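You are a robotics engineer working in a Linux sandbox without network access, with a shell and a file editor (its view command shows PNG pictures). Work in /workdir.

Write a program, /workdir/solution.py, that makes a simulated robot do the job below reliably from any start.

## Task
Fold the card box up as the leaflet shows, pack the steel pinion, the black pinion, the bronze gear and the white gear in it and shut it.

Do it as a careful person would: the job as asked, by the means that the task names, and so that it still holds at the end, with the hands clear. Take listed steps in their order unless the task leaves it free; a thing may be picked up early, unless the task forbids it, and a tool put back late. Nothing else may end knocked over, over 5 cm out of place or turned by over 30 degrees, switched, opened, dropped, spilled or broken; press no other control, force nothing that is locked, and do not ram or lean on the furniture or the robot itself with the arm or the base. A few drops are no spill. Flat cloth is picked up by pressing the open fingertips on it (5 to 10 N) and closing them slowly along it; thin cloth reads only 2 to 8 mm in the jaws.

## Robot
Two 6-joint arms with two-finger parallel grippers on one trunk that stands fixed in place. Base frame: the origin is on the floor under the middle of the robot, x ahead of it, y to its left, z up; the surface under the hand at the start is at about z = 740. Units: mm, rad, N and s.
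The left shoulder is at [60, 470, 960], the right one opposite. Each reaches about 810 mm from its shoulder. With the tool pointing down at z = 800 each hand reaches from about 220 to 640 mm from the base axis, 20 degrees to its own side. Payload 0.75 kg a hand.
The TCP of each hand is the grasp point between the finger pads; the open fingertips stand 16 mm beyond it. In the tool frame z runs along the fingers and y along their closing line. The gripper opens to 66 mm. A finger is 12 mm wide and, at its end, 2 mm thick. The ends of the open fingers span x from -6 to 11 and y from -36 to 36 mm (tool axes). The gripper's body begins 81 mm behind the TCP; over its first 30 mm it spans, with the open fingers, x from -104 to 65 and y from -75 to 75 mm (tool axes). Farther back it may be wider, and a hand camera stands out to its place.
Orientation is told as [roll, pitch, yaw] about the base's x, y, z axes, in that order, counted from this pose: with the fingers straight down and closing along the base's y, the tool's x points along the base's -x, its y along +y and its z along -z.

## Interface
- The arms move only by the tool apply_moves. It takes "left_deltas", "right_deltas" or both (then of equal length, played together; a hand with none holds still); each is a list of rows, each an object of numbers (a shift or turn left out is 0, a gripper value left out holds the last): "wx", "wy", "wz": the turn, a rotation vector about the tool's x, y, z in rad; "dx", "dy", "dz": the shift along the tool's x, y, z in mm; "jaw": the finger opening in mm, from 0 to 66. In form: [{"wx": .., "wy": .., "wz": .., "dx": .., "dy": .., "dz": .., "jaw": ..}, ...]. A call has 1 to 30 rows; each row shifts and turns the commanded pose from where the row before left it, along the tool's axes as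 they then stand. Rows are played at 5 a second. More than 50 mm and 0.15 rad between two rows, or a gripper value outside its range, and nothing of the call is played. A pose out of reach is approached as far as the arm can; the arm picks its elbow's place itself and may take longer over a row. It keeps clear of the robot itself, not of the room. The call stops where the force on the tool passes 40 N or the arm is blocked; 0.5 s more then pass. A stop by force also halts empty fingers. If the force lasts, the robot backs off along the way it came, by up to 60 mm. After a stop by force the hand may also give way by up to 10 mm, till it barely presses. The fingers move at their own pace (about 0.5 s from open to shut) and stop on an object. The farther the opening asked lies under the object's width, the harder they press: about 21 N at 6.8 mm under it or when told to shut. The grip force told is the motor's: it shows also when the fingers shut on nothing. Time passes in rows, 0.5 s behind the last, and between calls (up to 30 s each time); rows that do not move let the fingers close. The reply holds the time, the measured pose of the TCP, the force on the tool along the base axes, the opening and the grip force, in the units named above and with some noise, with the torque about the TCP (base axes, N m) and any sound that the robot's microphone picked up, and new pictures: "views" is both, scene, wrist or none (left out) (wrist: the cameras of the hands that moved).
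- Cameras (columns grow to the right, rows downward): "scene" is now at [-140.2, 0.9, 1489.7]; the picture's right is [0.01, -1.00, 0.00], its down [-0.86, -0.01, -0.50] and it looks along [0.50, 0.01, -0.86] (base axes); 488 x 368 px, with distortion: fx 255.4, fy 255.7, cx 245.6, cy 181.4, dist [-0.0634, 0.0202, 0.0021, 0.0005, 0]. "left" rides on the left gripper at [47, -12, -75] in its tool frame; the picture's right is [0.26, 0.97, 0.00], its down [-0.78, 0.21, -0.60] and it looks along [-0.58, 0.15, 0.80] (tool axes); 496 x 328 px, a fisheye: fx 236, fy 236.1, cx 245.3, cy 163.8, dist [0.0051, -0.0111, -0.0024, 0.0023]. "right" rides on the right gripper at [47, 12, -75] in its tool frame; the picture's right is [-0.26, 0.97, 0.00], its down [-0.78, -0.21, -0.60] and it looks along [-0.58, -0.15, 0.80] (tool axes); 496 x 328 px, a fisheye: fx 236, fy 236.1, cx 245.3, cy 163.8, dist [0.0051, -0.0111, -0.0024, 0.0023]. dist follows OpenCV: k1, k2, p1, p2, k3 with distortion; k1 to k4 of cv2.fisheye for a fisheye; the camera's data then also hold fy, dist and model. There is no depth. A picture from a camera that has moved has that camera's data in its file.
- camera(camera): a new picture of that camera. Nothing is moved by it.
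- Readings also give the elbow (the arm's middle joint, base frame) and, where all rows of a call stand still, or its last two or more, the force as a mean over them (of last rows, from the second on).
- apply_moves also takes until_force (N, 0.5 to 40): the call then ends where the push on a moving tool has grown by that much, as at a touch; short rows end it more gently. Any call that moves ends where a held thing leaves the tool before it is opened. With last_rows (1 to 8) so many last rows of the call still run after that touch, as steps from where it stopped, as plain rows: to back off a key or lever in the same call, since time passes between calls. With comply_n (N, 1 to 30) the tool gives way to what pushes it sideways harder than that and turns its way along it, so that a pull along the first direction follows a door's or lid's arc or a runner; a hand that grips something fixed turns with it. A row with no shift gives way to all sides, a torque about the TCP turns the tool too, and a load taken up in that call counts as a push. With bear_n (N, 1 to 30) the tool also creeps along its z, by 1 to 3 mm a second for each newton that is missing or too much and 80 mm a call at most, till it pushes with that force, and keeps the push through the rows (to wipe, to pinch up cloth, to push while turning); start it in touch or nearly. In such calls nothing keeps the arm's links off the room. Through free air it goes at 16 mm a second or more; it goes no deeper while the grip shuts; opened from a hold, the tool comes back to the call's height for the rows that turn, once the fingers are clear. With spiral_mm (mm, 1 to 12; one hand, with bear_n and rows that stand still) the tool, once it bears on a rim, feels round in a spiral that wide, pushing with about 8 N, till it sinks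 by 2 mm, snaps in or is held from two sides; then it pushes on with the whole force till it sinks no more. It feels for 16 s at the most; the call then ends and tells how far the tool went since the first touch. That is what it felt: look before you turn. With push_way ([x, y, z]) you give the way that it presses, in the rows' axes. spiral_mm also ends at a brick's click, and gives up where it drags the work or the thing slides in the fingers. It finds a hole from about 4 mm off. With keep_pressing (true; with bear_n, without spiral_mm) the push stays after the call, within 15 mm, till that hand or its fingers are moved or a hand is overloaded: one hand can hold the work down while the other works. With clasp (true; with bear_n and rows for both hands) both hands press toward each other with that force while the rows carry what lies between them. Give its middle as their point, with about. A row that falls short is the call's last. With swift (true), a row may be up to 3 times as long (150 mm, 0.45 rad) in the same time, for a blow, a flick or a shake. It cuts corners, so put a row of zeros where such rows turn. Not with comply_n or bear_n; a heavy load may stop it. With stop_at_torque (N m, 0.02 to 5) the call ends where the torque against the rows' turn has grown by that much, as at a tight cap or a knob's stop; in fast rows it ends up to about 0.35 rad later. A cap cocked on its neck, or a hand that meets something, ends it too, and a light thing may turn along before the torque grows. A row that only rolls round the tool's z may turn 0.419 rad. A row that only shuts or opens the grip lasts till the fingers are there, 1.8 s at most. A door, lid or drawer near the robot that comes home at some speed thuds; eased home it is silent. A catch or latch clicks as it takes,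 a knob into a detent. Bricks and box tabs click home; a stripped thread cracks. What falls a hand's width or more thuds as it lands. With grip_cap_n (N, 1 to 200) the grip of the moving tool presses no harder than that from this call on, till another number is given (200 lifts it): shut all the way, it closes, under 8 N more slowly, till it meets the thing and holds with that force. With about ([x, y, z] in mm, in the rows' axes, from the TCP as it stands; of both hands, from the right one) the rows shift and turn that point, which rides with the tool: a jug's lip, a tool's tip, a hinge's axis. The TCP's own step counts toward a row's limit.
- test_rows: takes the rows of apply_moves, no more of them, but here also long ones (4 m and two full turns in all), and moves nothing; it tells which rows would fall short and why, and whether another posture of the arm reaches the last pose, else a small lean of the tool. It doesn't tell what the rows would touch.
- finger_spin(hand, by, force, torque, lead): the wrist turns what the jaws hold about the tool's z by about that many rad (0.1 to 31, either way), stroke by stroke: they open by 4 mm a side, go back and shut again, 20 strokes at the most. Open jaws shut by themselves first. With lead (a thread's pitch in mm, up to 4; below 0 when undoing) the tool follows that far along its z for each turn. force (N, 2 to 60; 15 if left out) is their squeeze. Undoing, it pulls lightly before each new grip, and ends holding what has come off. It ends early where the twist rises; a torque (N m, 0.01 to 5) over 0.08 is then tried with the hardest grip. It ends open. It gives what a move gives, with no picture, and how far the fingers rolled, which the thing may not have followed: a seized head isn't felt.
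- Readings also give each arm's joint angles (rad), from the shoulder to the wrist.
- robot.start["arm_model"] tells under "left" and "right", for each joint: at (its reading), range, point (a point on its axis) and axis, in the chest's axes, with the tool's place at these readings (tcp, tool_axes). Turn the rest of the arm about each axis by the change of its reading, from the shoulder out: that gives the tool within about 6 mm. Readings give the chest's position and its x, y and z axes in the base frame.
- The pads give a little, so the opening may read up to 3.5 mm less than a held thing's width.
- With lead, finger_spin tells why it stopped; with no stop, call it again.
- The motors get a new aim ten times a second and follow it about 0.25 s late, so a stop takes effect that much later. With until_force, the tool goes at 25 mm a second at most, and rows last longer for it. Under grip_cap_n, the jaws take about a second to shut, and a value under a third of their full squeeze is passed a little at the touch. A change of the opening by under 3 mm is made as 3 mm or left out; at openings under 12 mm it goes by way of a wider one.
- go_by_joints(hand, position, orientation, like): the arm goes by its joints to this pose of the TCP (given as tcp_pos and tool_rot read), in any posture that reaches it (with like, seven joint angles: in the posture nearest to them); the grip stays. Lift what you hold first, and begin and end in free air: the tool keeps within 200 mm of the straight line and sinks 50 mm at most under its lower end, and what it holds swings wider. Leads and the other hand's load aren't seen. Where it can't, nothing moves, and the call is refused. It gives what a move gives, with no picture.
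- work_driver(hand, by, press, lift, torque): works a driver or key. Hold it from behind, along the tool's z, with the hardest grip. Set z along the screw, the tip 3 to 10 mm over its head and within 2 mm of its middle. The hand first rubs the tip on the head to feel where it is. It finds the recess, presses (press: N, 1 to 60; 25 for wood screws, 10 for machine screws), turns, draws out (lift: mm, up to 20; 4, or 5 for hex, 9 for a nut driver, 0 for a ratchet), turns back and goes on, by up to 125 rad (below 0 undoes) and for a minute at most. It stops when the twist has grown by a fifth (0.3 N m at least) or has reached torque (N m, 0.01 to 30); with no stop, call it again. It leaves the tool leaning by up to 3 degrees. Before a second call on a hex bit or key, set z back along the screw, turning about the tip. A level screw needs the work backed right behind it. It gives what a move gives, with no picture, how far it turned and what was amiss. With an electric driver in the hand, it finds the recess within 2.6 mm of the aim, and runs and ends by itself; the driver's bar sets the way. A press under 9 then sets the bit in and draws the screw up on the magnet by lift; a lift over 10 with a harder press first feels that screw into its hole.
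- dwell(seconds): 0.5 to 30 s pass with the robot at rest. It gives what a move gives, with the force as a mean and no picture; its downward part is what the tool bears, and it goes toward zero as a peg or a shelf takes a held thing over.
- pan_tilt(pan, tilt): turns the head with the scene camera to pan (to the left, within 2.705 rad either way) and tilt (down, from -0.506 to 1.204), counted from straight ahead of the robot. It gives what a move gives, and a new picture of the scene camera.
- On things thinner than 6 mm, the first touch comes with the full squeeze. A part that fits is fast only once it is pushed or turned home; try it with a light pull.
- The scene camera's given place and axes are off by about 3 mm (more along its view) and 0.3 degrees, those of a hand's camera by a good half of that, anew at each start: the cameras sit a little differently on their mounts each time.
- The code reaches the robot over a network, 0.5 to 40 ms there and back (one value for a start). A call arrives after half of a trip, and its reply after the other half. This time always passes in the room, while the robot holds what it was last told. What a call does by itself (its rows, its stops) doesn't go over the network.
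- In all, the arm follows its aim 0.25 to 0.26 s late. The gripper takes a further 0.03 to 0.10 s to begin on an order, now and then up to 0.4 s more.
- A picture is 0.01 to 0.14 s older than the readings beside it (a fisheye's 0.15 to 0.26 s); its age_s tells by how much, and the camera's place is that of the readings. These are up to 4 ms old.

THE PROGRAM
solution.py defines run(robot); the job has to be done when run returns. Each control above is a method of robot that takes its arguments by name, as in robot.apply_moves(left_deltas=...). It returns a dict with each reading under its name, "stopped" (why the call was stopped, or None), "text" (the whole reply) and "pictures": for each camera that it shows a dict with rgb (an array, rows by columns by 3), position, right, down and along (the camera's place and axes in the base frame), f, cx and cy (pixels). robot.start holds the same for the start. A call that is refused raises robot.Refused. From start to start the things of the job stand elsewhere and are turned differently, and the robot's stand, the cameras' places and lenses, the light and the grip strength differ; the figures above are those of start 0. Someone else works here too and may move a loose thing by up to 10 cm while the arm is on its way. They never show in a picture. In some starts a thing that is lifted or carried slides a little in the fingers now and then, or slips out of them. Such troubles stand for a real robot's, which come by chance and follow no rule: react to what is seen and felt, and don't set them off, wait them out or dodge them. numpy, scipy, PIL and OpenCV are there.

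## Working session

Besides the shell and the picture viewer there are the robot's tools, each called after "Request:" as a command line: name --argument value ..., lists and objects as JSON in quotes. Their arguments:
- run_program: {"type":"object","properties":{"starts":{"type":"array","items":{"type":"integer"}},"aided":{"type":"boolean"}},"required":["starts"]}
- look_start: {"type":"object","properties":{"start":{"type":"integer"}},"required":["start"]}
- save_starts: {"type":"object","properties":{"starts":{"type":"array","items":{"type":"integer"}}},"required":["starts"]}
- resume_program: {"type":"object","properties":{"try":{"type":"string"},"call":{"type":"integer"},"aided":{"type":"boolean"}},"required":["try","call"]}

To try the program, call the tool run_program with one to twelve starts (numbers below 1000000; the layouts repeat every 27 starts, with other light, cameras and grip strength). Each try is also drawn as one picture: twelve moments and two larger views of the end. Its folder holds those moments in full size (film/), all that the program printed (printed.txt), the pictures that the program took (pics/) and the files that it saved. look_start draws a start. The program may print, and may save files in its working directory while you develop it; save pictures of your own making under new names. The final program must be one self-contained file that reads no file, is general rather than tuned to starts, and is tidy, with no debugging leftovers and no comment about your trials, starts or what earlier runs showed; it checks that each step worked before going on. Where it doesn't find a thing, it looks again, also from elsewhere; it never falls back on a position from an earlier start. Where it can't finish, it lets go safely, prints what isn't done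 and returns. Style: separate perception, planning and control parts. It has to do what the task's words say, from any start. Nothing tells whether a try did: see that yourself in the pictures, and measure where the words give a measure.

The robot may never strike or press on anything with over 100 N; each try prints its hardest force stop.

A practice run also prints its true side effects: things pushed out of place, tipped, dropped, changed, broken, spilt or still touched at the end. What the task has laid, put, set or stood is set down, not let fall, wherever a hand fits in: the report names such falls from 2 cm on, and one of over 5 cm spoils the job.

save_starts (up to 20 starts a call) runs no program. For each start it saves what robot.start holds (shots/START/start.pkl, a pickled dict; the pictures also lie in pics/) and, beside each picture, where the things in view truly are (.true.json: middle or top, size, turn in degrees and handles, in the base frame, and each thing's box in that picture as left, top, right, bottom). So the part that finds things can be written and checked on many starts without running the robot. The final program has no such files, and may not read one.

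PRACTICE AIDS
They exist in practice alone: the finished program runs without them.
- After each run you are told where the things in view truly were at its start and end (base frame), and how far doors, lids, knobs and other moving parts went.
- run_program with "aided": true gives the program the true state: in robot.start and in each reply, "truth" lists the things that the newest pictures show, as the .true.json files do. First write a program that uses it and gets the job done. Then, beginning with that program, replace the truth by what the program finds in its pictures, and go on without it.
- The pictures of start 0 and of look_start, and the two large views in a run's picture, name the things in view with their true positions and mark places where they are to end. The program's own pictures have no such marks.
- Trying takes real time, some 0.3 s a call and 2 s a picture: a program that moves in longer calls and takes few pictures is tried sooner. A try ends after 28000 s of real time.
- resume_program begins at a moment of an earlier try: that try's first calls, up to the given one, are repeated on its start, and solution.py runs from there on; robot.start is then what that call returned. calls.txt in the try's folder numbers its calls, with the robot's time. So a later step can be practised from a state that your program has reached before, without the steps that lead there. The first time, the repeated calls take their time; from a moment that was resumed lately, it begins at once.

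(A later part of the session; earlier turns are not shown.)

```bash
cd /workdir && sed -n 1,330p src/e_job.py
```

```text
# ----------------------------------------------------------------------------
# The job
# ----------------------------------------------------------------------------
class Job:
    """The leaflet's steps. Each begins and ends with the hands at home and is checked by a look."""

    def __init__(self, robot):
        self.rig = Rig(robot)
        self.box = None
        self.scene = None
        self.doing = "finding the box"
        self.unsure = {}
        self.presses = 0
        self.packed = []
        self.fallen = []

    def do(self):
        self.survey()
        self.fold()
        self.pack()
        self.close()

    def fold(self):
        for side in SIDES:
            self.attempt(f"folding the {side} side up", lambda: self.fold_side(side), self.over(f"{side} side", 84), 6)
        for end in ENDS:
            self.attempt(f"folding the {end} ears in", lambda: self.fold_ears(end), lambda: not self.open_ears(end))
        self.attempt("raising the front wall", self.raise_front, self.over("front", 28), 6)
        self.attempt("locking the front wall", self.lock_front, self.is_locked)
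        self.attempt("raising the back wall", self.raise_back, self.over("back", 25))
        for side in SIDES:
            self.attempt(f"folding the {side} wing", lambda: self.fold_wing(side), self.over(f"{side} wing", 76))
        self.attempt("folding the flap", self.fold_flap, self.over("flap", 48))

    def pack(self):
        self.attempt("packing the gears", self.pack_one, lambda: len(self.packed) == GEAR_COUNT, 14)

    def close(self):
        self.attempt("shutting the lid", self.shut, self.is_shut)

    def give_up(self):
        try:
            self.let_go()
        except Failure as problem:
            print(f"The hands could not be drawn back ({problem}).")

    def over(self, crease, least):
        return lambda: self.box.angles[crease] > least

    def attempt(self, name, action, done, tries=4):
        """Act and look until the step is done. An action marks the creases that it works on."""
        outer, self.doing = self.doing, name
        for _ in range(tries):
            if done():
                break
            try:
                action()
            except Failure as problem:
                print(f"{name}: {problem}")
            self.let_go()
            self.look(self.unsure)
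            self.unsure = {}
        if not done():
            raise Hopeless("it did not work in several tries")
        self.doing = outer

    # Looking

    def find_blank(self):
        """Look for the flat blank with the head, turning it if need be."""
        for pan, tilt in ((0, 0.95), (0.4, 0.95), (-0.4, 0.95)):
            self.rig.turn_head(pan, tilt)
            scene = self.rig.picture("scene")
            box, agree = fit_box([scene], search_box(scene, Box((350, 0, 0)), range(-72, 73, 4)))
            if agree > 60:
                return scene, box
        raise Hopeless("the blank is not in sight")

    def survey(self):
        """Find the blank and calibrate arms and cameras on it."""
        rig = self.rig
        rig.go({hand: [home(hand)] for hand in HANDS})
        for hand in HANDS:
            rig.anchor(hand)
        for _ in range(3):
            scene, box = self.find_blank()
            views = [scene]
            for hand in HANDS:
                views += [rig.picture(hand, [pose]) for pose in survey_poses(hand, box)]
                rig.go({hand: [home(hand)]}, 300)
            if distance(self.find_blank()[1].pose, box.pose)[0] > 3:
                continue
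            self.box, mounts, flaws, agree = calibrate(views, box)
            if np.median(agree) > 60:
                rig.calibrate(mounts, flaws)
                return self.look()
        raise Hopeless("the pictures of the blank do not agree")

    def inspect(self, point, lean=-22, far=300):
        """A picture of a point of the box frame by the nearer hand, from above or, with the
        fingers leaning forward, from the robot's side."""
        target = apply(self.box.pose, point)
        hand = gear_hand(target)
        pose, over_home = viewpoint(hand, target, attitude(0, lean), far), home(hand)
        over_home[2, 3] = max(over_home[2, 3], pose[2, 3])
        view = self.rig.picture(hand, [over_home, pose])
        self.rig.go({hand: [over_home, home(hand)]}, 300)
        return view

    def look(self, hoped=None):
        """Update the box; `hoped` gives the angles hoped for at the creases just worked on."""
        hoped, before = hoped or {}, self.box
        for pan in (None, 0.4, -0.4):
            if pan:
                self.rig.turn_head(pan, 0.95)
            self.scene = self.rig.picture("scene")
            box, agree = find_box([self.scene], before, hoped)
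            if agree > 60:
                break
        else:
            raise Hopeless("the box is not to be seen")
        self.box = box
        if any(name.endswith((" side", " ear")) for name in hoped):
            closer = self.inspect((0, 70 * np.sign(box.place[1]), 0))
        elif max(hoped.get("front", 0), hoped.get("lid", 0)) > 80:
            closer = self.inspect((60, -80, 50), 25)
        else:
            return
        closer.single_out(box)
        self.box = find_box([self.scene, closer], Box(box.place, before.angles), hoped)[0]

    def approach(self, paths, speed=250.0):
        """Go near the box and make sure that nobody has moved it meanwhile."""
        self.rig.go(paths, speed)
        if not is_there(self.rig.picture("scene"), self.box):
            raise Failure("the box has been moved")

    def tip(self, hand, finger=None):
        """Where the fingertips' middle, or the tip on the side `finger`, is in the box frame."""
        arm = self.rig.arms[hand]
        pose = np.linalg.inv(self.box.pose) @ arm.pose
        across = 0.0 if finger is None else np.sign(pose[:3, 1] @ finger) * arm.jaw / 2
        return apply(pose, (TIP_X, across, TIP))

    def slid(self, hand):
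        """How far the box has taken a hand along that presses on it."""
        arm = self.rig.arms[hand]
        return (apply(arm.pose, TIP * EZ) - apply(arm.target, TIP * EZ)) @ self.box.pose[:3, :3] * (1, 1, 0)

    # Holding and moving the box

    def hold(self, hand, y, rotation, force):
        """Press the box's floor on the table with shut fingers."""
        rig, box = self.rig, self.box
        self.approach({hand: [at(box, (0, y - 40 * np.sign(rotation[1, 2]), 110), rotation, jaw=0)]})
        rig.go({hand: [at(box, (0, y, 60), rotation), at(box, (0, y, 16), rotation)]})
        rig.touch({hand: [at(box, (0, y, 7), rotation)]})
        rig.play({hand: [Step(push=-force * EZ)]}, 100)

    def let_go(self):
        """Ease off, open the fingers, back out and go home."""
        rig = self.rig
        for hand in sorted(HANDS, key=lambda hand: -rig.arms[hand].push[2]):
            arm = rig.arms[hand]
            if distance(arm.target, home(hand))[0] < 10:
                continue
            grips = arm.opening > arm.jaw + 1
            rig.play({hand: [Step(push=FREE, jaw=min(OPEN, arm.opening + 14) if grips else None)]}, rest=2)
            arm.resync()
            rig.go({hand: way_home(hand, arm.target, self.box.folded(self.unsure))}, 300)
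        for hand in HANDS:
            rig.anchor(hand)

    def bring(self, name):
        """Slide the blank to a work place, with no gear in its way."""
        for _ in range(5):
            self.clear_gears()
            shift, swing = distance(self.box.pose, Box(WORK[name]).pose)
            if shift < 12 and swing < 0.05:
                return
            self.drag(Box(WORK[name], self.box.angles))
            self.let_go()
            self.look()
        raise Failure("the blank does not slide into place")

    def drag(self, end):
        rig, start = self.rig, self.box
        spots = drag_spots(start, end)

        def over(box, hand, height):
            return drag_pose(box, hand, spots[hand], height)

        self.approach({hand: [Step(over(start, hand, 90), 0)] for hand in HANDS})
        rig.go({hand: [over(start, hand, 16)] for hand in HANDS})
        rig.touch({hand: [over(start, hand, 6)] for hand in HANDS}, 7)
        paths = {hand: [] for hand in HANDS}
        for hand, path in paths.items():
            off = rig.arms[hand].target @ np.linalg.inv(over(start, hand, 0))
            for place in np.linspace(start.place, end.place, 7)[1:]:
                way = over(Box(place), hand, 0)[:3, 3] - over(start, hand, 0)[:3, 3]
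                pull = 2.5 * way / max(np.linalg.norm(way), 5)
                path.append(Step(off @ over(Box(place), hand, 0), push=pull - 7 * EZ))
        rig.play(paths, 70, rest=1, together=True)
        rig.play({hand: [Step(push=FREE), frame(position=30 * EZ) @ rig.arms[hand].target] for hand in HANDS})
        self.box = end

    # Gears

    def pick(self, hand, gear, rotation, floor=0.0, jaw=56):
        """Take a gear by its hub, the fingertips resting on its disc; gives where it was."""
        def over(height):
            return gear_pose(gear, floor + height, rotation)

        rig = self.rig
        view = rig.picture(hand, [Step(over(75), OPEN)])
        seen = [other for other in find_gears(view, self.box) if np.linalg.norm(other - gear) < 14]
        if not seen:
            raise Failure("the gear is no longer there")
        gear = gear + (seen[0] - gear) * np.interp(lean_of(rotation), (20, 34), (0.6, 0.1))
        rig.go({hand: [Step(over(60), jaw), over(17)]}, 120, 2)
        rig.play({hand: [Step(jaw=31)]}, rest=1)
        rig.touch({hand: [over(DISC + 1)]}, 4)
        rig.play({hand: [Step(jaw=0, push=-2 * EZ)]}, rest=3)
        if not self.holds_gear(hand):
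            raise Failure("no gear is in the fingers")
        rig.arms[hand].settle()
        return gear

    def holds_gear(self, hand):
        return 14 < self.rig.arms[hand].opening < 54

    def put(self, hand, rotation, way, floor):
        """Carry the gear through (point, height of its underside) and set it down at the end."""
        rig, spot = self.rig, way[-1][0]
        path = [Step(gear_pose(point, DISC + height, rotation), push=FREE) for point, height in way]
        rig.go({hand: path + [gear_pose(spot, DISC + floor + 7, rotation)]}, 150, 2)
        if not self.holds_gear(hand):
            raise Failure("the gear has left the fingers")
        rig.touch({hand: [gear_pose(spot, DISC + floor + 1, rotation)]}, 5)
        rig.play({hand: [Step(jaw=rig.arms[hand].opening + 12, push=FREE)]}, rest=3)
        rig.go({hand: [gear_pose(spot, 85, rotation)]}, 150)

    def carry(self, hand, rotation, way, floor=0.0):
        """Put the gear at the end of its way, or back at the start if the arm is stopped."""
        try:
            self.put(hand, rotation, way, floor)
        except Failure:
            arm = self.rig.arms[hand]
            if self.holds_gear(hand) and arm.jaw == 0:
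                gaps = [np.linalg.norm(vec(*point, TABLE + DISC + height) - arm.pose[:3, 3]) for point, height in way]
                self.put(hand, rotation, way[int(np.argmin(gaps))::-1], 0.0)
            raise

    def park(self, gear):
        hand = gear_hand(gear)
        rotation = picking_attitude(hand, gear)
        spot = parking_spot(hand, gear, rotation, bare_spots(self.scene, 44), swept_area(self.box))
        gear = self.pick(hand, gear, rotation)
        self.carry(hand, rotation, [(gear, LOW), (spot, LOW)])

    def clear_gears(self):
        """Set aside the gears that lie in the card's way."""
        def in_the_way():
            area = swept_area(self.box)
            gears = [gear for gear in find_gears(self.scene, self.box) if area.query(gear)[0] < 44
                     or abs(gear[1]) < 300]
            return sorted(gears, key=lambda gear: -abs(gear[1]))

        self.attempt("setting the gears aside", lambda: self.park(in_the_way()[0]), lambda: not in_the_way(), 12)

    def loose_gears(self, views):
        """The gears in the box that were not set down there, in its frame, and those outside it."""
        inside, outside = [], []
        for view in views:
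            for gear in find_gears(view, self.box):
                local = apply(np.linalg.inv(self.box.pose), (*gear, TABLE))[:2]
                if np.abs(local).max() > 80:
                    outside.append(gear)
                elif all(np.linalg.norm(local - other) > 25 for other in self.packed + inside):
                    inside.append(local)
        return inside, outside

    def pack_one(self):
        self.fetch()
        inside, outside = self.loose_gears([self.scene])
        if not inside and not outside:
            points = ((78, -20, 0), (230, 260, 0), (230, -120, 0), (0, -260, 0))
            inside, outside = self.loose_gears([self.inspect(point, far=390) for point in points])
        if inside:
            return self.reseat(inside[0])
        if not outside:
            raise Failure("no gear is in sight")
        gear = min(outside, key=lambda gear: abs(gear[1]))
        hand = gear_hand(gear)
        rotation = gear_attitude(hand, self.box.place[:2], PACK_LEAN)
        if not reaches(hand, gear, rotation):
            return self.park(gear)
        slot = free_slot(SLOTS[hand], self.packed)
        gear = self.pick(hand, gear, rotation)
        self.carry(hand, rotation, packing_way(self.box, hand, gear, slot), CARD)
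        self.packed.append(slot)

    def reseat(self, local):
        """Set a gear that has slipped into the box properly in a slot, if the fingers have room."""
        tried = sum(np.linalg.norm(local - other) < 25 for other in self.fallen)
        self.fallen.append(local)
        if tried < 2 and np.abs(local - (0, 3)).max() < 43:
            rotation = gear_attitude("right", self.box.place[:2], PACK_LEAN)
            slot = free_slot(sorted(SLOTS["right"], key=lambda slot: np.linalg.norm(slot - local)), self.packed)
            gear, spot = (apply(self.box.pose, (*point, 0))[:2] for point in (local, slot))
            gear = self.pick("right", gear, rotation, CARD, 36)
            self.carry("right", rotation, [(gear, LOW + CARD), (spot, LOW + CARD)], CARD)
            local = slot
        self.packed.append(local)

    # Leaflet steps 2 and 3: side walls and ears

    def set_down(self, foot, out, rotation, force):
        """Set the right hand's outer fingertip on the table, open, at a point of the box frame."""
        def finger(height):
            return at(self.box, foot + height * EZ, rotation, out, OPEN)

        self.rig.go({"right": [finger(45), finger(15)]}, 200, 2)
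        self.rig.touch({"right": [finger(5)]}, force)

    def pry(self, hinge, out, width, rotation, upto):
        """Raise a flat panel by friction on its edge until it keeps a gap. The left fingers
        rest on the floor and first slide the card against the right fingertip. Gives where
```

```bash
cd /workdir && sed -n 331,640p src/e_job.py; cat dev/dbg.py dev/full.py dev/once.py
```

```text
        the panel's hinge has been felt to be."""
        rig, box, holder = self.rig, self.box, self.rig.arms["left"]

        def finger(point, push=None):
            return at(box, point, rotation, out, OPEN, push)

        def on_edge(rise, down=0.0):
            angle = np.degrees(np.arcsin(rise / width))
            along, way = swung(out, angle)
            return finger(hinge + (width - 1.5) * along, min(angle / 5, 5) * way - 13 * along - down * EZ)

        self.set_down(hinge + (width + 6) * out, out, rotation, 10)
        way = box.pose[:3, :3] @ out
        rig.play({"left": [Step(frame(position=11 * way) @ holder.target, push=4 * way - 7 * EZ)]}, 30, rest=1)
        holder.settle()
        hinge = self.tip("right", out) - width * out
        rig.play({"right": [on_edge(0, 10)], "left": [Step(push=9 * way - 25 * EZ)]}, 50, rest=1)
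        for rise in (2, 5, 9, 13, *np.arange(15, width - 3, 2.0)):
            rig.play({"right": [on_edge(rise)]}, 20)
            reach = self.tip("right", out) - hinge
            if np.hypot(reach @ out, reach[2]) < width - 15:
                raise Failure("the finger slipped off the edge")
            if reach[2] > width * np.sin(np.radians(upto)):
                break
        rig.wait(6)
        top = self.tip("right", out)
        hinge = top - np.sqrt(width ** 2 - reach[2] ** 2) * out - reach[2] * EZ
        clear = hinge + (width + 6) * out + reach[2] * EZ
        rig.play({"right": [finger(top, FREE), finger(clear)], "left": [Step(push=-22 * EZ)]}, 60)
        holder.settle()
        return hinge

    def fold_side(self, side):
        """Pry a side wall up and sweep it far past upright, as the crease springs back."""
        self.bring(side)
        rig, box, out = self.rig, self.box, SIDES[side] * EX
        rotation, lean = PRYING[side]
        self.unsure = {f"{side} side": 90, f"{side} front ear": -25, f"{side} back ear": -25}

        def finger(angle, radius, push=FREE, jaw=OPEN):
            return at(box, hinge + radius * swung(out, angle)[0], rotation, out, jaw, push)

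        def pressing(angle, lift, thrust):
            along, way = swung(out, angle)
            return lift * way - thrust * along

        rig.go({"right": [at(box, 60 * out + (0, -130, 100), rotation)]})
        self.hold("left", 16, leaning("left", lean), 7)
        hinge, start = 81.5 * out - 12 * EY, box.angles[f"{side} side"]
        if start < 7:
            hinge = self.pry(hinge, out, 53.5, rotation, 18)
        hinge = hinge - 18 * EY
        brace = [Step(push=6 * box.pose[:3, :3] @ out - 25 * EZ)]
        if start < 45:
            self.set_down(hinge + 56.5 * out, out, rotation, 5)
            scoop = [finger(a, 52, pressing(a, min(a / 4, 5), 12)) for a in (0, 1, 2, 3, 5, 8, 12, 16, 20, 25, 30)]
            rig.play({"right": scoop, "left": brace}, 40, rest=1)
        else:
            rig.go({"right": [finger(60, 110), finger(start - 25, 48)], "left": brace}, 150)
        sweep = [finger(a - 2, np.interp(a, (30, 80), (52, 42)),
                        pressing(a, np.interp(a, (130, 148), (5, 10)), np.interp(a, (30, 70), (12, 0))),
                        np.interp(a, (50, 90), (OPEN, 26))) for a in (*range(40, 141, 10), 148) if a > start - 20]
        rig.play({"right": sweep}, 70, rest=1)
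        for force in range(11, 26, 2):
            reach = self.tip("right", out) - hinge - self.slid("left")
            if np.degrees(np.arctan2(reach[2], reach @ out)) > SWEPT[side]:
                break
            rig.play({"right": [finger(152, 42, pressing(152, force, 0), 26)]}, 70)
        rig.arms["right"].settle()
        rig.wait(8, right=box.pose[:3, :3] @ pressing(152, 9, 0))
        back = [finger(a, 44, FREE, np.interp(a, (80, 125), (50, 26))) for a in (135, 120, 105, 90, 78)]
        rig.play({"right": back + [finger(82, 87, jaw=50)]})

    def open_ears(self, end):
        return [side for side in SIDES if self.box.angles[f"{side} {end} ear"] < 72]

    def twist(self, hand, grip, start, most, rest):
        """With the open fingers astride a panel, grip it, bend it from `start` to `most`, let
        the crease set, ease it back to where it will rest and open the fingers."""
        rig = self.rig
        rig.play({hand: [Step(jaw=0)]}, rest=3)
        if rig.arms[hand].opening < 1:
            raise Failure("no card is in the fingers")
        try:
            rig.play({hand: [grip(a, 0, 4) for a in np.linspace(start, most, 15)[1:]]}, rest=1)
            rig.wait(6)
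            rig.play({hand: [grip(a, 0, 0) for a in np.linspace(most, rest, 5)[1:]]}, 200)
        finally:
            rig.play({hand: [grip(rest, 26, 0)]}, rest=1)

    def fold_ears(self, end):
        self.bring(end)
        rig, box, away = self.rig, self.box, ENDS[end]
        hand, holder = HANDS[::away]
        self.hold(holder, -38 * away, leaning(holder, 26), 26)
        for side in self.open_ears(end):
            def grip(angle, jaw, force=0.0, high=30):
                return ear_grip(box, side, end, angle, jaw, high, force)

            ear = f"{side} {end} ear"
            start, self.unsure[ear] = box.angles[ear], 50
            rig.go({hand: [at(box, (30 * SIDES[side], 140 * away, 100), attitude(0))]})
            rig.go({hand: [grip(start, 58, high=90), grip(start, 58, high=62)]}, 200, 3)
            rig.play({hand: [grip(start, 58), grip(max(start, 10), 20)]}, 100)
            self.twist(hand, grip, max(start, 10), 146, 88)
            self.unsure[ear] = 87
            rig.play({hand: [grip(88, 26, high=90)]})

    # Leaflet steps 4 and 5: front wall and inner wall

    def raise_front(self):
        self.bring("back")
        rig, box, out = self.rig, self.box, -EY
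        self.unsure = {"front": 45, "rim": 8, "inner": 8}

        def finger(angle, radius, lean, jaw=40):
            return at(box, hinge + radius * swung(out, angle)[0], attitude(0, -10, lean), out, jaw, FREE)

        self.hold("left", 20, leaning("left", 26), 7)
        hinge, rotation = 81.5 * out, attitude(15, -13, 10)
        if sum(box.angles[name] for name in self.unsure) < 12:
            hinge = self.pry(138 * out, out, 55, rotation, 36) - 56.5 * out
        self.set_down(hinge + 127 * out, out, rotation, 5)
        rig.play({"right": [finger(3, 128, 12, OPEN), finger(1.5, 126, 35)]}, 120)
        rig.play({"right": [finger(a, r, 35) for a, r in ((1, 106), (5, 98), (14, 92), (25, 88))]}, 40, rest=1)
        rig.play({"right": [finger(a, 86, np.interp(a, (40, 100), (35, 24))) for a in range(35, 106, 10)]}, 80, rest=1)
        rig.wait(5)
        rig.play({"right": [finger(a, 86, 24) for a in (90, 75, 60)] + [finger(68, 135, 20)]}, 120)

    def roll_front(self):
        """Roll the inner wall over the ears with one finger and draw it against them."""
        rig, box = self.rig, self.box
        front, bent = box.angles["front"], box.angles["rim"] + box.angles["inner"]

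        def finger(y, z, lean, side=EY, push=None):
            return at(box, (0, y, z), attitude(0, -5, lean), side, OPEN, push)

        self.hold("left", 20, leaning("left", 26), 27)
        if bent < 60:
            rig.go({"right": [roll_finger(box, front - 5, 15, radius, 22, 0, back=15) for radius in (90, 22)]}, 200)
            way = [roll_finger(box, front + 2, max(23, bent), 22, 22, 0)]
        else:
            rig.go({"right": [finger(-175, 90, 45, -EY), finger(-175, 22, 45, -EY)]}, 200)
            way = [finger(-120, 22, 45, -EY), finger(-84, 30, 45, -EY), over_rim(box, bent + 3)]
        way += [roll_finger(box, *step) for step in ROLL if step[1] > bent]
        rig.play({"right": way, "left": [Step(push=box.pose[:3, :3] @ (0, -6, -27))]}, 50, rest=1)
        pull = [finger(y, 10, lean, push=(0, -force, lift)) for y, lean, force, lift in PULL]
        brace = [Step(push=box.pose[:3, :3] @ (0, 0.6 * force, -27)) for _, _, force, _ in PULL]
        rig.play({"right": pull, "left": brace}, 40, together=True)
        rig.play({"right": [finger(-48, 14, 10), finger(-30, 70, 20), finger(-50, 120, 20)]}, 120)

    def lock_front(self):
        """Roll the wall over and at once press on its top, so that the tabs click into their slots."""
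        rig, box, rotation = self.rig, self.box, attitude(-90, -5, -3)
        self.unsure = {"front": 90, "rim": 90, "inner": 90}
        if box.angles["front"] < 80:
            self.presses = rig.clicks = 0
            self.roll_front()
        else:
            self.approach({"right": [at(box, (0, -78, 100), rotation, jaw=20)]})
        rig.go({"right": [at(box, (0, -78, z), rotation, jaw=20) for z in (90, 66)]}, within=2)
        rig.touch({"right": [at(box, (0, -78, 60), rotation)]})
        for force in (12, 18, 24):
            rig.play({"right": [Step(push=-force * EZ)]}, 40, rest=2)
        self.presses += 1

    def is_locked(self):
        """The wall stands, and its tabs were heard or it has stood three presses."""
        return self.box.angles["front"] > 80 and self.presses >= (1 if self.rig.clicks >= 2 else 3)

    # Leaflet steps 6 and 7: back wall, wings and flap

    def slide_tray(self):
        """Grip the locked front wall and slide the tray to where the lid is worked on; gives
        the hand's pose in the box frame."""
        rig, box, rotation = self.rig, self.box, attitude(0, -5)
        self.approach({"right": [at(box, (0, -78, 100), rotation, jaw=40)]})
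        rig.go({"right": [at(box, (0, -78, 30), rotation)]}, within=2)
        rig.play({"right": [Step(jaw=0)]}, rest=3)
        if rig.arms["right"].opening < 3:
            raise Failure("the front wall is not in the fingers")
        grip = np.linalg.inv(box.pose) @ rig.arms["right"].target
        self.box = Box(WORK["lid"], box.angles)
        rig.play({"right": [self.box.pose @ grip]}, 60)
        return grip

    def fetch(self):
        """Slide the tray back if it has strayed."""
        shift, swing = distance(self.box.pose, Box(WORK["lid"]).pose)
        if shift > 30 or swing > 0.14:
            self.slide_tray()
            self.let_go()
            self.look()

    def raise_back(self):
        """Tip the tray by its front wall so that the lid leaves the table, and lift the lid."""
        grip = self.slide_tray()
        rig, box = self.rig, self.box
        self.unsure = {"back": 40, "lid": 8, "flap": 0}

        def tipped(angle):
            edge, swing = vec(0, -83, 0), turn(EX * np.radians(angle))
            return box.pose @ frame(swing, edge - swing @ edge) @ grip

        def under(y, z):
            return at(box, (0, y, z), attitude(0, -10, -35), EY, OPEN)

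        rig.go({"left": [under(350, 90), under(350, 10)]}, within=2)
        rig.play({"right": [tipped(5), tipped(10)]}, 50, rest=2)
        rig.play({"left": [under(305, 10)]}, 80, rest=1)
        rig.play({"right": [tipped(5), Step(tipped(0), push=-15 * EZ)]}, 50, rest=1)
        way = [lid_carry(box, back, min(0.7 * back, 18)) for back in (6, 10, 15, 22, *range(30, 91, 10))]
        rig.play({"left": way + [lid_carry(box, 90, 22)]}, 120, rest=1)
        rig.wait(6)
        rig.play({"left": [lid_carry(box, *angles) for angles in ((80, 18), (65, 12), (52, 8))]}, 120, rest=1)
        rig.go({"left": [frame(position=70 * EZ) @ rig.arms["left"].target]})

    def fold_wing(self, side):
        self.fetch()
        rig, box = self.rig, self.box
        self.unsure = {f"{side} wing": 85, "flap": -10}
        start = box.angles[f"{side} wing"]
        self.hold("right", 10, leaning("right", 26), 28)
        rig.go({"left": [wing_grip(box, side, start, 50, 215), wing_grip(box, side, start, 50)]}, 200, 3)
        self.twist("left", lambda angle, jaw, _: wing_grip(box, side, angle, jaw), start, 150, 86)
        rig.play({"left": [wing_grip(box, side, 86, 26, 215)]})

    def fold_flap(self):
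        self.fetch()
        rig, box = self.rig, self.box
        self.unsure = {"flap": 61, "back": box.angles["back"], "lid": box.angles["lid"]}
        start = box.angles["flap"]
        self.hold("right", 10, leaning("right", 26), 28)
        rig.go({"left": [flap_grip(box, start + 15, 50, 85), flap_grip(box, start, 50)]}, 200, 3)
        self.twist("left", lambda angle, jaw, _: flap_grip(box, angle, jaw), start, 110, 64)
        rig.play({"left": [flap_grip(box, 64, 30, 85), at(box, (0, 300, 240), attitude(0, -5, -30))]})

    # Leaflet step 8: the lid

    def is_shut(self):
        angles = self.box.angles
        tucked = min(angles[name] for name in ("flap", "near wing", "far wing")) > 65
        return tucked and angles["back"] > 82 and angles["back"] + angles["lid"] > 175

    def lower_lid(self):
        """Set the back wall upright, against the right hand as a stop, and only then bend the
        lid down, or its wings would jam on the ears. The left hand keeps it there."""
        rig, box = self.rig, self.box
        back, lid = box.angles["back"], box.angles["lid"]

        def stop(y, z):
            return at(box, (0, y, z), attitude(0, -5, 45), EY, 0, FREE)

        if back + lid < 80:
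            near = [behind_lid(box, back, lid, 200, 35), behind_lid(box, back, lid, 135, 20)]
            rise = [behind_lid(box, *way) for way in np.linspace((back, lid, 135), (88, lid + 12, 44), 8)]
        else:
            near = [behind_wall(box, back, 80), behind_wall(box, back, 25)]
            rise = [behind_wall(box, angle) for angle in np.linspace(back, 89, 5)]
        self.approach({"right": [stop(-115, 80)], "left": near[:1]}, 200)
        rig.go({"right": [stop(-95, 42), stop(-83, 42)], "left": near[1:]}, 200, 2)
        rig.play({"left": rise}, 70, rest=1)
        for angle in np.linspace(np.clip(lid + 13, 40, 55), 64, 4):
            rig.play({"left": [over_hinge(box, angle)], "right": [Step(push=7 * EY)]}, 40, rest=1)
        rig.play({"left": [Step(push=FREE)], "right": [Step(push=FREE), stop(-125, 70)]}, 100)

    def tuck_flap(self):
        """Bend the flap well under the lid and lower it past the inner wall's edge."""
        rig, box = self.rig, self.box
        flap = min(box.angles["flap"], 75)
        rig.go({"right": [at(box, (0, -120, 170), attitude(0, -5, 10)), over_flap(box, 63, flap, 25),
                          over_flap(box, 63, flap, 6)]}, 200, 3)
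        rig.play({"right": [over_flap(box, 64, max(flap, 65))]}, 40, rest=1)
        rig.play({"right": [over_flap(box, 64, angle, push=6 * EY) for angle in (80, 95, 108, 118)]}, 40, rest=2)
        rig.play({"right": [over_flap(box, *angles, push=6 * EY) for angles in ((72, 118), (78, 114))]}, 40, rest=2)
        rig.play({"right": [on_lid(box, 78, 22, 56), on_lid(box, 78, 4, 56), on_lid(box, 79, 4, 10)]}, 40)

    def shut(self):
        self.fetch()
        rig, angles = self.rig, self.box.angles
        self.unsure = {"back": 89, "lid": 91, "flap": 87, "near wing": 88, "far wing": 88}
        ajar = angles["back"] > 80 and angles["lid"] > 79
        if ajar:
            self.approach({"right": [on_lid(self.box, 68, 4, 10)]})
        else:
            self.lower_lid()
            self.tuck_flap()
        rig.play({"right": [on_lid(self.box, 90.5 if ajar else 89.5, 4, 10)]}, 40, rest=2)
        rig.wait(6)
        if not ajar:
            rig.go({"left": [frame(position=(0, 60, 50)) @ rig.arms["left"].target]})


def run(robot):
    job = Job(robot)
    try:
        job.do()
        print("The box is folded, packed and shut.")
    except (Failure, Hopeless, robot.Refused) as problem:
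        print(f"Not done: {job.doing} and all that follows it ({problem}).")
        job.give_up()
# ---- dev helpers
import pickle, json, os, time, sys, traceback
np.set_printoptions(precision=1, suppress=True, linewidth=200)
TRUE_NAMES={'front':'front wall','rim':'wall top','inner':'inner wall','back':'back wall','lid':'lid','flap':'lid flap','far side':'right side','near side':'left side','far wing':'right lid wing','near wing':'left lid wing','far back ear':'right back ear','near back ear':'left back ear','far front ear':'right front ear','near front ear':'left front ear'}
SHORT={'front':'Fr','rim':'Rim','inner':'In','back':'Bk','lid':'Lid','flap':'Fl','far side':'fS','near side':'nS','far wing':'fW','near wing':'nW','far back ear':'fB','near back ear':'nB','far front ear':'fF','near front ear':'nF'}
GEARS=('steel pinion','black pinion','bronze gear','white gear')
DRY=False
def ints(v): return '('+','.join('%.0f'%x for x in v).replace('-0,','0,').replace('-0)','0)')+')'
class Spy:
    """counts calls, keeps the truth, writes log.txt"""
    def __init__(s, robot, n=0):
        s.r=robot; s.n=n; s.start=robot.start; s.Refused=robot.Refused; s.truth={}; s.fresh=set(); s.note(robot.start); s.job=None
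        s.f=open('log.txt','w'); s.last={}; s.pics=0; s.joints=[]; s.gauge=np.eye(4)
    def log(s,*a): print(*a,file=s.f,flush=True)
    def note(s, r):
        s.t=r.get('t',getattr(s,'t',0))
        if 'truth' in r:
            s.fresh=set()
            for t in r['truth']: s.truth[t['name']]=t; s.fresh.add(t['name'])
    def where(s):
        f=sys._getframe(2); o=[]
        while f:
            if isinstance(f.f_locals.get('self'),Job) and f.f_code.co_name not in('attempt','do','fold','<lambda>'): o.append('%s:%d'%(f.f_code.co_name,f.f_lineno))
            f=f.f_back
        return '<'.join(o[:2])
    def true_box(s):
        return s.gauge@table_frame(*s.place())
    def __getattr__(s, name):
        f=getattr(s.r,name)
        def g(**k):
            w=s.where(); r=f(**k); s.n+=1; s.note(r); job=s.job
            extra=[l for l in r['text'].split('\n') if not l.startswith(('t:','left_','right_','chest','head','truth','stops so far','left joints allow','right joints allow'))] if name!='camera' else []
            if name=='camera': s.pics+=1; name_='pic %s'%k['camera']
            else: name_=name if name!='apply_moves' else ''
            o='#%d %s %s'%(s.n,w,name_)
            P=s.true_box() if 'card box' in s.truth else job.box.pose if job.box is not None else np.eye(4)
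            for h in HANDS:
                a=job.rig.arms[h]
                if h+'_deltas' in k or (name=='dwell' and a.pose[2,3]<TABLE+160):
                    q=inverse(h,read_pose(r,h)); inv=np.linalg.inv(P); t=apply(inv@forward(h,q,a.flaws),(TIP_X,0,TIP)); g=apply(inv@a.target,(TIP_X,0,TIP))
                    o+=' %s%s e%s F%s j%.0f'%(h[0].upper(),ints(t),ints(t-g),ints(r[h+'_ft_force']),r[h+'_opening'])
                    s.joints.append(dict(n=s.n,hand=h,name=name,where=w,q=q,before=a.q.copy(),cmd=inverse(h,a.aim),goal=a.goal.copy(),lead=a.lead.copy(),bias=a.bias.copy(),push=a.push.copy(),rows=len(k.get(h+'_deltas',[])),force=r[h+'_ft_force']))
            print(o,s.changes(),' | '.join(extra)[:130],file=s.f,flush=True)
            return r
        return g
    def angles(s):
        return {k:s.truth['card box '+v]['now'] for k,v in TRUE_NAMES.items() if 'card box '+v in s.truth}
    def place(s):
        t=s.truth['card box']; c=np.array(t['centre'][:2]); yaw=np.radians(t['yaw'])
        A=[(0,0)];B=[c]
        for n,p in (('front wall',(0,-81.5)),('back wall',(0,81.5)),('left side',(-81.5,0)),('right side',(81.5,0))):
            if 'card box '+n in s.fresh: A.append(p); B.append(s.truth['card box '+n]['pivot'][:2])
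        if len(A)>2:
            A=np.array(A,float);B=np.array(B,float);a,b=A-A.mean(0),B-B.mean(0); yaw=np.arctan2((a[:,0]*b[:,1]-a[:,1]*b[:,0]).sum(),(a*b).sum())
            c=B.mean(0)-turn(EZ*yaw)[:2,:2]@A.mean(0)
        return vec(*c,yaw)
    def state(s):
        if 'card box' not in s.truth: return {}
        t=s.truth['card box']; p=s.place()
        o={'box':(p[0],p[1],np.degrees(p[2]),t.get('tilt',0))}
        o.update({SHORT[k]:(v,) for k,v in s.angles().items()})
        o.update({g[:2]:(*s.truth[g]['centre'],s.truth[g].get('tilt',0)) for g in GEARS if g in s.truth})
        return o
    def changes(s):
        o=[]
        for k,v in s.state().items():
            if k not in s.last or np.abs(np.subtract(v,s.last[k])).max()>=1.5: s.last[k]=v; o.append(k+(ints(v) if len(v)>1 else '=%.0f'%v))
        return ' '.join(o)
class Traced(Job):
    def __init__(s,robot):
        super().__init__(robot); robot.job=s; s.spy=robot; s.counts={}
    def save(s,name):
        d={k:v for k,v in s.__dict__.items() if k not in('rig','spy','scene','box','counts')}
        pickle.dump(dict(n=s.spy.n,job=d,box=(s.box.place,s.box.angles),arms={h:dict(a.__dict__) for h,a in s.rig.arms.items()},
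            rig={k:v for k,v in s.rig.__dict__.items() if k not in('robot','arms','reply') and not callable(v)},truth=s.spy.truth,gauge=s.spy.gauge),open('state_%03d.pkl'%s.spy.n,'wb'))
        s.spy.log('== %d t%.0f %s'%(s.spy.n,s.spy.t,name))
    def load(s,st):
        s.__dict__.update(st['job']); s.box=Box(*st['box']); s.rig.__dict__.update(st['rig']); s.spy.truth={**st['truth'],**s.spy.truth}; s.spy.gauge=st['gauge']
        for h,a in s.rig.arms.items(): a.anchored=True; a.__dict__.update(st['arms'][h])
        [s.__dict__.setdefault(k,v) for k,v in (('packed',[]),('fallen',[]),('presses',0))]
    def attempt(s,name,action,done,*a,**k):
        def traced():
            s.save(name); s.counts[name]=s.counts.get(name,0)+1
            if name==STOP_AT or s.counts[name]>(MOST+5 if 'gears' in name else MOST): raise KeyboardInterrupt
            try: action()
            except Failure as e: s.spy.log('!! ',e); raise
        super().attempt(name,traced,done,*a,**k)
    def look(s,unsure=None):
        before=s.box; shots=[]; pic=s.rig.picture; err=None
        s.rig.picture=lambda *a,**k:(shots.append(pic(*a,**k)),seen.update({n:s.spy.truth[n] for n in s.spy.fresh}),shots[-1])[2]; seen={}
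        try: super().look(unsure)
        except Hopeless as e: err=e
        finally: del s.rig.picture
        true=s.spy.angles(); fresh={k:v for k,v in true.items() if 'card box '+TRUE_NAMES[k] in seen}; b=s.box; o='   LOOK (%.0f,%.0f,%.1f)'%(*b.place[:2],np.degrees(b.place[2])); place=None
        if true:
            if (s.spy.gauge==np.eye(4)).all(): s.spy.gauge=b.pose@np.linalg.inv(table_frame(*s.spy.place())); o+=' gauge%s'%ints(10*(b.place-s.spy.place())*(1,1,57))
            T=s.spy.true_box(); place=vec(*T[:2,3],np.arctan2(T[1,0],T[0,0])); d=b.place-place; o+=' err(%.1f,%.1f,%.1f)'%(*d[:2],np.degrees(d[2]))
        s.spy.log(o,' '.join('%s=%.0f%s'%(SHORT[k],v,'[%+.0f%s]'%(v-true[k],'' if k in fresh else '?') if k in true and abs(v-true[k])>3 else '') for k,v in b.angles.items() if abs(v)>0.5 or abs(true.get(k,0))>3),err or '')
        gears={g:apply(s.spy.gauge,s.spy.truth[g]['centre']) for g in GEARS if g in s.spy.truth}
        pickle.dump(dict(views=[{k:v for k,v in x.__dict__.items() if k in('pose','focal','centre','dist','fisheye','rgb','name','q','given')} for x in shots],gains=s.rig.gains,before=(before.place,before.angles),unsure=unsure,place=place,true=true,fresh=list(fresh),gears=gears,doing=s.doing),open('look_%03d.pkl'%s.spy.n,'wb'))
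        if USE_TRUTH: s.box=Box(place if np.abs(d*(1,1,100)).max()>3 else b.place,{**before.angles,**(unsure or {}),**fresh})
        elif err: raise err
USE_TRUTH=False
STOP_AT=None; MOST=3
def script(job):
    if STATE: job.look(); job.fold(); job.pack(); job.close()
    else: job.do()
def run(robot):
    st=min([pickle.load(open(f,'rb')) for f in STATE],key=lambda st:sum(np.abs(st['arms'][h]['q']-inverse(h,read_pose(robot.start,h))).sum() for h in HANDS)) if STATE else None
    spy=Spy(robot,st['n'] if st else 0); job=Traced(spy); t0=time.time()
    if st: job.load(st)
    try: script(job); print('DONE')
    except KeyboardInterrupt: print('stopped at',job.doing)
    except (Failure,Hopeless,robot.Refused) as e: print('Not done:',job.doing,e); job.give_up()
    except Exception: print(traceback.format_exc()[-900:])
    spy.log('end'); pickle.dump(spy.joints,open('joints.pkl','wb'))
    if job.box is not None: job.save('end')
    print('calls',spy.n,'pics',spy.pics,'t %.0f real %.0f'%(spy.t,time.time()-t0),{k.split(' ',1)[1]:v for k,v in job.counts.items() if v>1})

def hand_cloud(jaw):
    P=[]
    def box(x0,x1,y0,y1,z0,z1,s=8):
        g=[np.linspace(a,b,max(2,int(abs(b-a)/s)+1)) for a,b in((x0,x1),(y0,y1),(z0,z1))]
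        G=np.stack(np.meshgrid(*g,indexing='ij'),-1); m=np.zeros(G.shape[:3],bool); m[[0,-1]]=1; m[:,[0,-1]]=1; m[:,:,[0,-1]]=1; P.append(G[m])
    for z in np.linspace(16,-75,24):
        x0=np.interp(-z,[-16,52],[0,-30]); x1=np.interp(-z,[-16,52],[9,28]); yi=np.interp(-z,[-16,55],[0,5]); yo=np.interp(-z,[-16,30,55],[2,21,25])
        for s in (1,-1): box(x0,x1,s*(jaw/2+yi),s*(jaw/2+yo),z,z,6)
    box(-30,20,-76,76,-75,-125); box(-104,-45,-25,25,-88,-132); box(38,62,-25,25,-71,-92); box(-35,35,-35,35,-125,-230); box(-70,-30,-20,20,-110,-140)
    return np.vstack(P)

MOST=1
```

```bash
cd /workdir && cat tmp/p2.py; cat dev/dry.py; ls runs | tail -25; grep -h "raise_back" runs/065_start0/log.txt | head -8
```

```text
# batch errors of the look: p2.py filter runs...
exec(open('/workdir/dev/off.py').read())
files=sum([sorted(glob.glob('runs/%s/look_*.pkl'%a)) for a in sys.argv[2:]],[])
for f in files:
    d=load(f); hoped=d['unsure'] or {}; V=d['views']
    if sys.argv[1] not in d['doing'] or not hoped: continue
    if 'shutting' in d['doing']: hoped={**hoped,'near wing':88,'far wing':88}
    before=Box(*d['before']); b,agree=find_box(V[:1],before,hoped)
    if len(V)>1 and 'wing' not in d['doing']: V[1].single_out(b); b=find_box(V,Box(b.place,before.angles),hoped)[0]
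    e=b.place-d['place']; true=d['true']
    print(f[5:].replace('/look','').replace('.pkl',''),d['doing'][:22],agree,'err(%.1f,%.1f,%.1f)'%(*e[:2],np.degrees(e[2])),' '.join('%s=%.0f%s'%(SHORT[k],v,'[%+.0f%s]'%(v-true[k],'' if k in d['fresh'] else '?') if k in true and abs(v-true[k])>2 else '') for k,v in b.angles.items() if k in hoped),flush=True)
# offline kinematic dry run: python3 dev/dry.py [filter] [x y yaw]
import sys,glob,pickle,functools
exec(''.join(open(f).read() for f in sorted(glob.glob('/workdir/src/*.py')))); exec(open('/workdir/dev/dbg.py').read())
DRY=True; STATE=None; hand_cloud=functools.lru_cache(None)(hand_cloud)
ONLY=sys.argv[1] if len(sys.argv)>1 else ''
def arm_cloud(h,q,jaw):
    T=forward(h,q); C=hand_cloud(round(jaw/4)*4); P=apply(T,C); w=T[:3,3]-200*T[:3,2]
    r=turn(EZ*-side_of(h)*q[0])@turn(EY*q[1]); e=shoulder(h)+r@vec(59.5,0,300)
    u=unit(e-w); a=unit(np.cross(u,EZ)); b=np.cross(u,a); s=np.arange(0,300,15)[:,None,None]; t=(np.arange(8)*np.pi/4)[None,:,None]
    F=(w+u*s+32*(a*np.cos(t)+b*np.sin(t))).reshape(-1,3)
    return np.vstack([P,F]),np.r_[C[:,2],np.full(len(F),-300)]
def panel_gap(box,P):
    out={}; Fr=box.panel_frames()
    for n,(_,_,_,o) in PANELS.items():
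        L=apply(np.linalg.inv(box.pose@Fr[n]),P); o=np.array(o); lo,hi=np.r_[o.min(0),0],np.r_[o.max(0),CARD]
        out[n]=np.linalg.norm(np.maximum(0,np.maximum(lo-L,L-hi)),axis=1)
    return out
class DryRig(Rig):
    def __init__(s):
        super().__init__(type('R',(),dict(start=pickle.load(open('/workdir/shots/0/start.pkl','rb')),n=0))()); s.time=0; s.calls=0
        for a in s.arms.values():
            def aim_for(q,push,a=a,f=a.aim_for):
                r=f(q,push); a.q=q.copy(); a.trace=getattr(a,'trace',[])+[q.copy()]; return r
            a.aim_for=aim_for
    def _send(s,rows):
        n=max(len(getattr(s.arms[h],'trace',[])) for h in rows); m=len(next(iter(rows.values()))); s.time+=m/5+0.6; s.calls+=1
        log=[{h:((a.trace[k],rows[h][min(m-1,k*m//n)]['jaw']) if h in rows else (a.q,a.jaw)) for h,a in s.arms.items()} for k in range(n)]
        for h in rows:
            if not all(0<=r['jaw']<=66 for r in rows[h]) or len(rows[h])>30: print('BAD ROWS',len(rows[h]),max(r['jaw'] for r in rows[h]))
        for a in s.arms.values(): a.trace=[]; a.opening=max(a.jaw,20 if s.gear else 0)
        s.reply=dict(stopped=None,text='')
        f=sys._getframe(1); o=[]
        while f:
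            if isinstance(f.f_locals.get('self'),Job) and f.f_code.co_name not in('attempt','do','fold','<lambda>'): o.append('%s:%d'%(f.f_code.co_name,f.f_lineno))
            f=f.f_back
        if o and o[0].startswith('twist'):
            for h in rows: s.arms[h].opening=max(s.arms[h].opening,2.5)
        if ONLY not in s.job.doing: return
        box=s.job.shown or s.job.box
        hh=pl=tb=999; reach=0; near={}; q4=[9,0]; roll=0; leaf=0
        for row in log:
            C={h:arm_cloud(h,*row[h]) for h in HANDS}
            hh=min(hh,cKDTree(C['left'][0]).query(C['right'][0],distance_upper_bound=60)[0].min())
            for h in rows:
                P,z=C[h]
                pl=min(pl,np.maximum(P[:,0]-165,P[:,2]-845).min()); tb=min(tb,P[z<-30,2].min()-740); q=row[h][0]
                T=forward(h,q); reach=max(reach,stretch(h,T)); q4=[min(q4[0],q[4]),max(q4[1],q[4])]; roll=max(roll,abs(q[3]),abs(q[5])); leaf=max(leaf,P[:,0].max())
                for n,d in panel_gap(box,P).items():
                    for part,m in (('t',z>-20),('B',z<=-20)):
                        if d[m].min()<(4 if part=='t' else 10): k=h[0]+part+':'+SHORT.get(n,n); near[k]=min(near.get(k,99),d[m].min())
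        bad=[t for t,c in (('hands %.0f'%hh,hh<25),('plate %.0f'%pl,pl<15),('table %.0f'%tb,tb<12),('reach %.0f'%reach,reach>585),('q4 %.2f-%.2f'%tuple(q4),q4[0]<.4 or q4[1]>2.1),('roll %.2f'%roll,roll>2.8),('xmax %.0f'%leaf,leaf>620)) if c]
        if bad or near: print('  ','<'.join(o[:2]),' '.join(bad),'|',' '.join('%s=%.0f'%kv for kv in near.items()))
    gear=False
    def wait(s,t,**k): s.time+=t
    def anchor(s,h): pass
    def turn_head(s,*a): pass
    def picture(s,n,path=None):
        if path: s.play({n:path},300,rest=3)
class DryJob(Job):
    def __init__(s): 
        Job.__init__(s,type('R',(),dict(start=pickle.load(open('/workdir/shots/0/start.pkl','rb'))))()); s.spy=type('S',(),dict(log=lambda *a:0))(); s.rig=DryRig(); s.rig.job=s; s.shown=None
    def attempt(s,name,action,done,*a):
        outer=s.doing; s.doing=name; s.unsure={}; print(name,'t %.0f calls %d'%(s.rig.time,s.rig.calls))
        try: action()
        except Failure as e: print('FAILURE',e)
        s.shown=s.box.folded(s.unsure); s.let_go(); s.look(s.unsure); s.shown=None; s.doing=outer
    def look(s,unsure=None):
        s.box=s.box.folded(unsure or {})
        if any('side' in n or 'ear' in n for n in unsure or {}): s.inspect((0,70*(1 if s.box.place[1]>0 else -1),0))
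        elif max((unsure or {}).get('front',0),(unsure or {}).get('lid',0))>80: s.inspect((60,-80,50),25)
    def clear_gears(s): pass
    def approach(s,p,v=250): s.rig.go(p,v)
if __name__=='__main__':
    J=DryJob(); J.box=Box((float(sys.argv[2]),float(sys.argv[3]),np.radians(float(sys.argv[4]))) if len(sys.argv)>2 else (381,28,0))
    J.doing='survey'; J.rig.go({h:[home(h)] for h in HANDS})
    for h in HANDS:
        for p in survey_poses(h,J.box): J.rig.go({h:[p]},300)
        J.rig.go({h:[home(h)]},300)
    J.fold()
    for g in ((540,400),(500,-420),(540,330),(550,-330)):
        g=vec(*g); find_gears=lambda v,b:[g]; J.loose_gears=lambda v:([],[g]); J.rig.gear=True; J.packed=getattr(J,'packed',[])
        J.attempt("packing",J.pack_one,None)
    J.rig.gear=False; J.close(); print('t %.0f calls %d'%(J.rig.time,J.rig.calls))
061_start11
061_start20
061_start5
062_start11
063_start1
063_start11
063_start14
063_start20
063_start24
063_start3
063_start5
063_start8
064_start1
065_start0
065_start115
065_start144
065_start172
065_start201
065_start229
065_start258
065_start286
065_start29
065_start314
065_start58
065_start87
#393 approach:1149<raise_back:1518  R(0,-79,98) e(0,-1,-2) F(-10,-13,0) j41  
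#394 approach:1150<raise_back:1518 pic scene  
#395 raise_back:1519  R(0,-78,27) e(0,-1,-3) F(2,3,4) j41  
#396 raise_back:1519  R(-1,-78,26) e(-2,-1,-4) F(10,11,-5) j41  
#397 raise_back:1519  R(1,-77,30) e(0,1,-0) F(0,-1,-6) j41  
#398 raise_back:1520  R(0,-79,31) e(0,2,1) F(-1,1,-0) j9 box(377,40,1,0) 
#399 raise_back:1532  R(1,-79,30) e(1,2,-0) F(11,13,-0) j9 box(361,19,0,0) 
#400 raise_back:1533  L(-5,320,28) e(-4,-1,-1) F(2,0,4) j66  
```

```bash
cd /workdir && time python3 tmp/p2.py "" 065_start0 063_start8 2>&1 | cut -c1-220 | tail -70
```

```text
065_start0_183 folding the near side  360 err(-0.8,0.6,1.0) nS=93 nB=-38 nF=-37
065_start0_232 folding the far side u 359 err(0.5,0.7,0.3) fS=89 fB=-18 fF=-20
065_start0_280 folding the front ears 360 err(-0.3,0.3,0.7) fF=84[-2] nF=87
065_start0_326 folding the back ears  343 err(-0.1,0.8,0.3) fB=88[+3] nB=88
065_start0_368 raising the front wall 313 err(-1.4,0.8,0.5) Fr=50 Rim=10[+4?] In=10[-3]
065_start0_392 locking the front wall 298 err(0.1,0.4,0.8) Fr=89 Rim=90 In=90
065_start0_415 raising the back wall 287 err(-0.2,-0.2,0.2) Bk=39 Lid=8 Fl=0
065_start0_437 folding the near wing 328 err(-0.3,0.8,0.4) Fl=-19[-5] nW=85
065_start0_457 folding the far wing 319 err(0.0,0.4,0.4) Fl=-20[-4] fW=88[+3]
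065_start0_476 folding the flap 290 err(-0.2,1.0,0.4) Bk=36 Lid=7 Fl=63
065_start0_579 shutting the lid 210 err(0.3,-0.6,0.6) Bk=88 Lid=92[-2] Fl=87 fW=88 nW=88
063_start8_183 folding the near side  378 err(0.6,-0.7,-0.7) nS=93 nB=-37 nF=-36
063_start8_233 folding the far side u 383 err(0.2,-0.3,-0.2) fS=90 fB=-27 fF=-25
063_start8_281 folding the front ears 381 err(-0.4,-0.7,0.1) fF=84 nF=87
063_start8_328 folding the back ears  368 err(0.9,-1.3,-0.4) fB=88 nB=87
063_start8_373 raising the front wall 332 err(1.0,-0.8,-0.6) Fr=50 Rim=7[+5?] In=11[-6]
063_start8_390 rolling the inner wall 363 err(0.6,0.2,-0.5) Fr=52 Rim=47[-5] In=71[+6]
063_start8_407 rolling the inner wall 339 err(0.7,-0.3,-0.4) Fr=31 Rim=46 In=60
063_start8_424 rolling the inner wall 336 err(0.8,-0.0,-0.1) Fr=27 Rim=49 In=63[+3]
real	0m30.047s
user	0m29.677s
sys	0m0.572s
```

```bash
cd /workdir && sed -i "s/if o and o\[0\].startswith('twist'):/if o and o[0].startswith(('twist','slide_tray')):/; s/s.arms\[h\].opening=max(s.arms\[h\].opening,2.5)/s.arms[h].opening=max(s.arms[h].opening,3.5)/" dev/dry.py && time python3 dev/dry.py 2>&1 | cut -c1-170 | grep -v "^   [a-z_:0-9<]*  | [a-z]t:[A-Za-z=0-9 :]*$" | tail -80
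```

```text
folding the near side up t 69 calls 23
   pry:1377<fold_side:1414 hands 21 | lt:floor=2
   pry:1380<fold_side:1414 hands 20 | rt:nS=3 lt:floor=2
   pry:1382<fold_side:1414 hands 20 | rt:nS=3
   pry:1382<fold_side:1414 hands 21 | 
   pry:1382<fold_side:1414 hands 21 | 
   pry:1382<fold_side:1414 hands 21 | 
   pry:1382<fold_side:1414 hands 21 | 
   pry:1382<fold_side:1414 hands 21 | 
   pry:1382<fold_side:1414 hands 22 | 
   pry:1392<fold_side:1414 hands 22 | lt:floor=2
   fold_side:1420 hands 25 | lt:floor=2 rt:nS=2
   fold_side:1426 hands 19 | 
   fold_side:1431 hands 20 | 
   fold_side:1435 hands 18 | 
folding the far side up t 164 calls 61
   fold_side:1426 hands 21 | 
   fold_side:1431 hands 21 | 
   fold_side:1435 hands 21 | 
folding the front ears in t 259 calls 99
   twist:1448<fold_ears:1468 hands 18 | 
   twist:1448<fold_ears:1468 hands 18 | 
   twist:1450<fold_ears:1468 hands 19 | 
   twist:1448<fold_ears:1468 hands 23 | 
   twist:1450<fold_ears:1468 hands 24 | 
folding the back ears in t 359 calls 136
   hold:1191<fold_ears:1458  | rB:fF=0 rB:nF=0
   twist:1448<fold_ears:1468 hands 18 | 
   twist:1448<fold_ears:1468 hands 18 | 
   twist:1450<fold_ears:1468 hands 19 | 
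   twist:1448<fold_ears:1468 hands 23 | 
   twist:1450<fold_ears:1468 hands 24 | 
raising the front wall t 461 calls 173
   hold:1191<raise_front:1482  | lB:fB=7 lB:nB=7
   raise_front:1489 hands 20 | 
locking the front wall t 525 calls 207
   hold:1191<roll_front:1501  | lB:fB=7 lB:nB=7
   roll_front:1512<lock_front:1521 hands 22 | rt:Fr=0 rB:Fr=3 rt:Rim=0 rB:Rim=0 rB:In=0 lt:floor=2 lB:fB=0 lB:nB=0 rt:In=2
   roll_front:1513<lock_front:1521 hands 24 | rB:Rim=0 rt:In=1 rB:In=0 rt:Rim=0 rt:Fr=0 rB:Fr=2
raising the back wall t 581 calls 226
folding the near wing t 624 calls 241
   twist:1450<fold_wing:1588  | lB:Lid=10 lB:Fl=0
folding the far wing t 675 calls 258
   twist:1448<fold_wing:1588 q4 0.40-1.13 | lt:fW=0 lB:fW=9 lB:Fl=0 lB:Lid=5 lt:Lid=4 lt:Fl=4
   twist:1448<fold_wing:1588 q4 0.36-0.36 | lt:Lid=1 lB:Lid=3 lt:Fl=1 lB:Fl=0
   twist:1450<fold_wing:1588  | lB:Lid=6 lB:Fl=0
folding the flap t 719 calls 273
packing t 761 calls 288
   put:1275<carry:1281  | lB:fB=7
packing t 784 calls 299
   put:1275<carry:1281  | rB:In=10
packing t 807 calls 310
   put:1275<carry:1281  | lB:nS=5
packing t 831 calls 321
   pick:1250<pack_one:1334 xmax 624 | 
   pick:1255<pack_one:1334 xmax 624 | 
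   pick:1256<pack_one:1334 xmax 624 | 
   pick:1257<pack_one:1334 xmax 624 | 
   pick:1258<pack_one:1334 xmax 624 | 
   put:1271<carry:1281 xmax 624 | 
   put:1275<carry:1281  | rB:In=10 rB:nS=5
shutting the lid t 854 calls 332
   lower_lid:1627<shut:1649  | lB:Bk=10 lB:Lid=0 lB:Fl=0 lB:fW=0 rt:Fr=0 rt:Rim=4
   lower_lid:1627<shut:1649  | lB:Lid=0 lB:Fl=0 lB:fW=0 rt:Fr=0 rt:Rim=4
   lower_lid:1627<shut:1649  | lB:Lid=0 lB:Fl=0 lB:fW=0 rt:Fr=0 rt:Rim=4
   lower_lid:1628<shut:1649  | lB:Lid=0 lB:Fl=0 lB:fW=0 rt:Fr=0 rt:Rim=4
   shut:1654<close:1074  | lB:Lid=0 lB:Fl=0 lB:fW=0
t 914 calls 353
real	0m15.389s
user	0m15.534s
sys	0m0.044s
```

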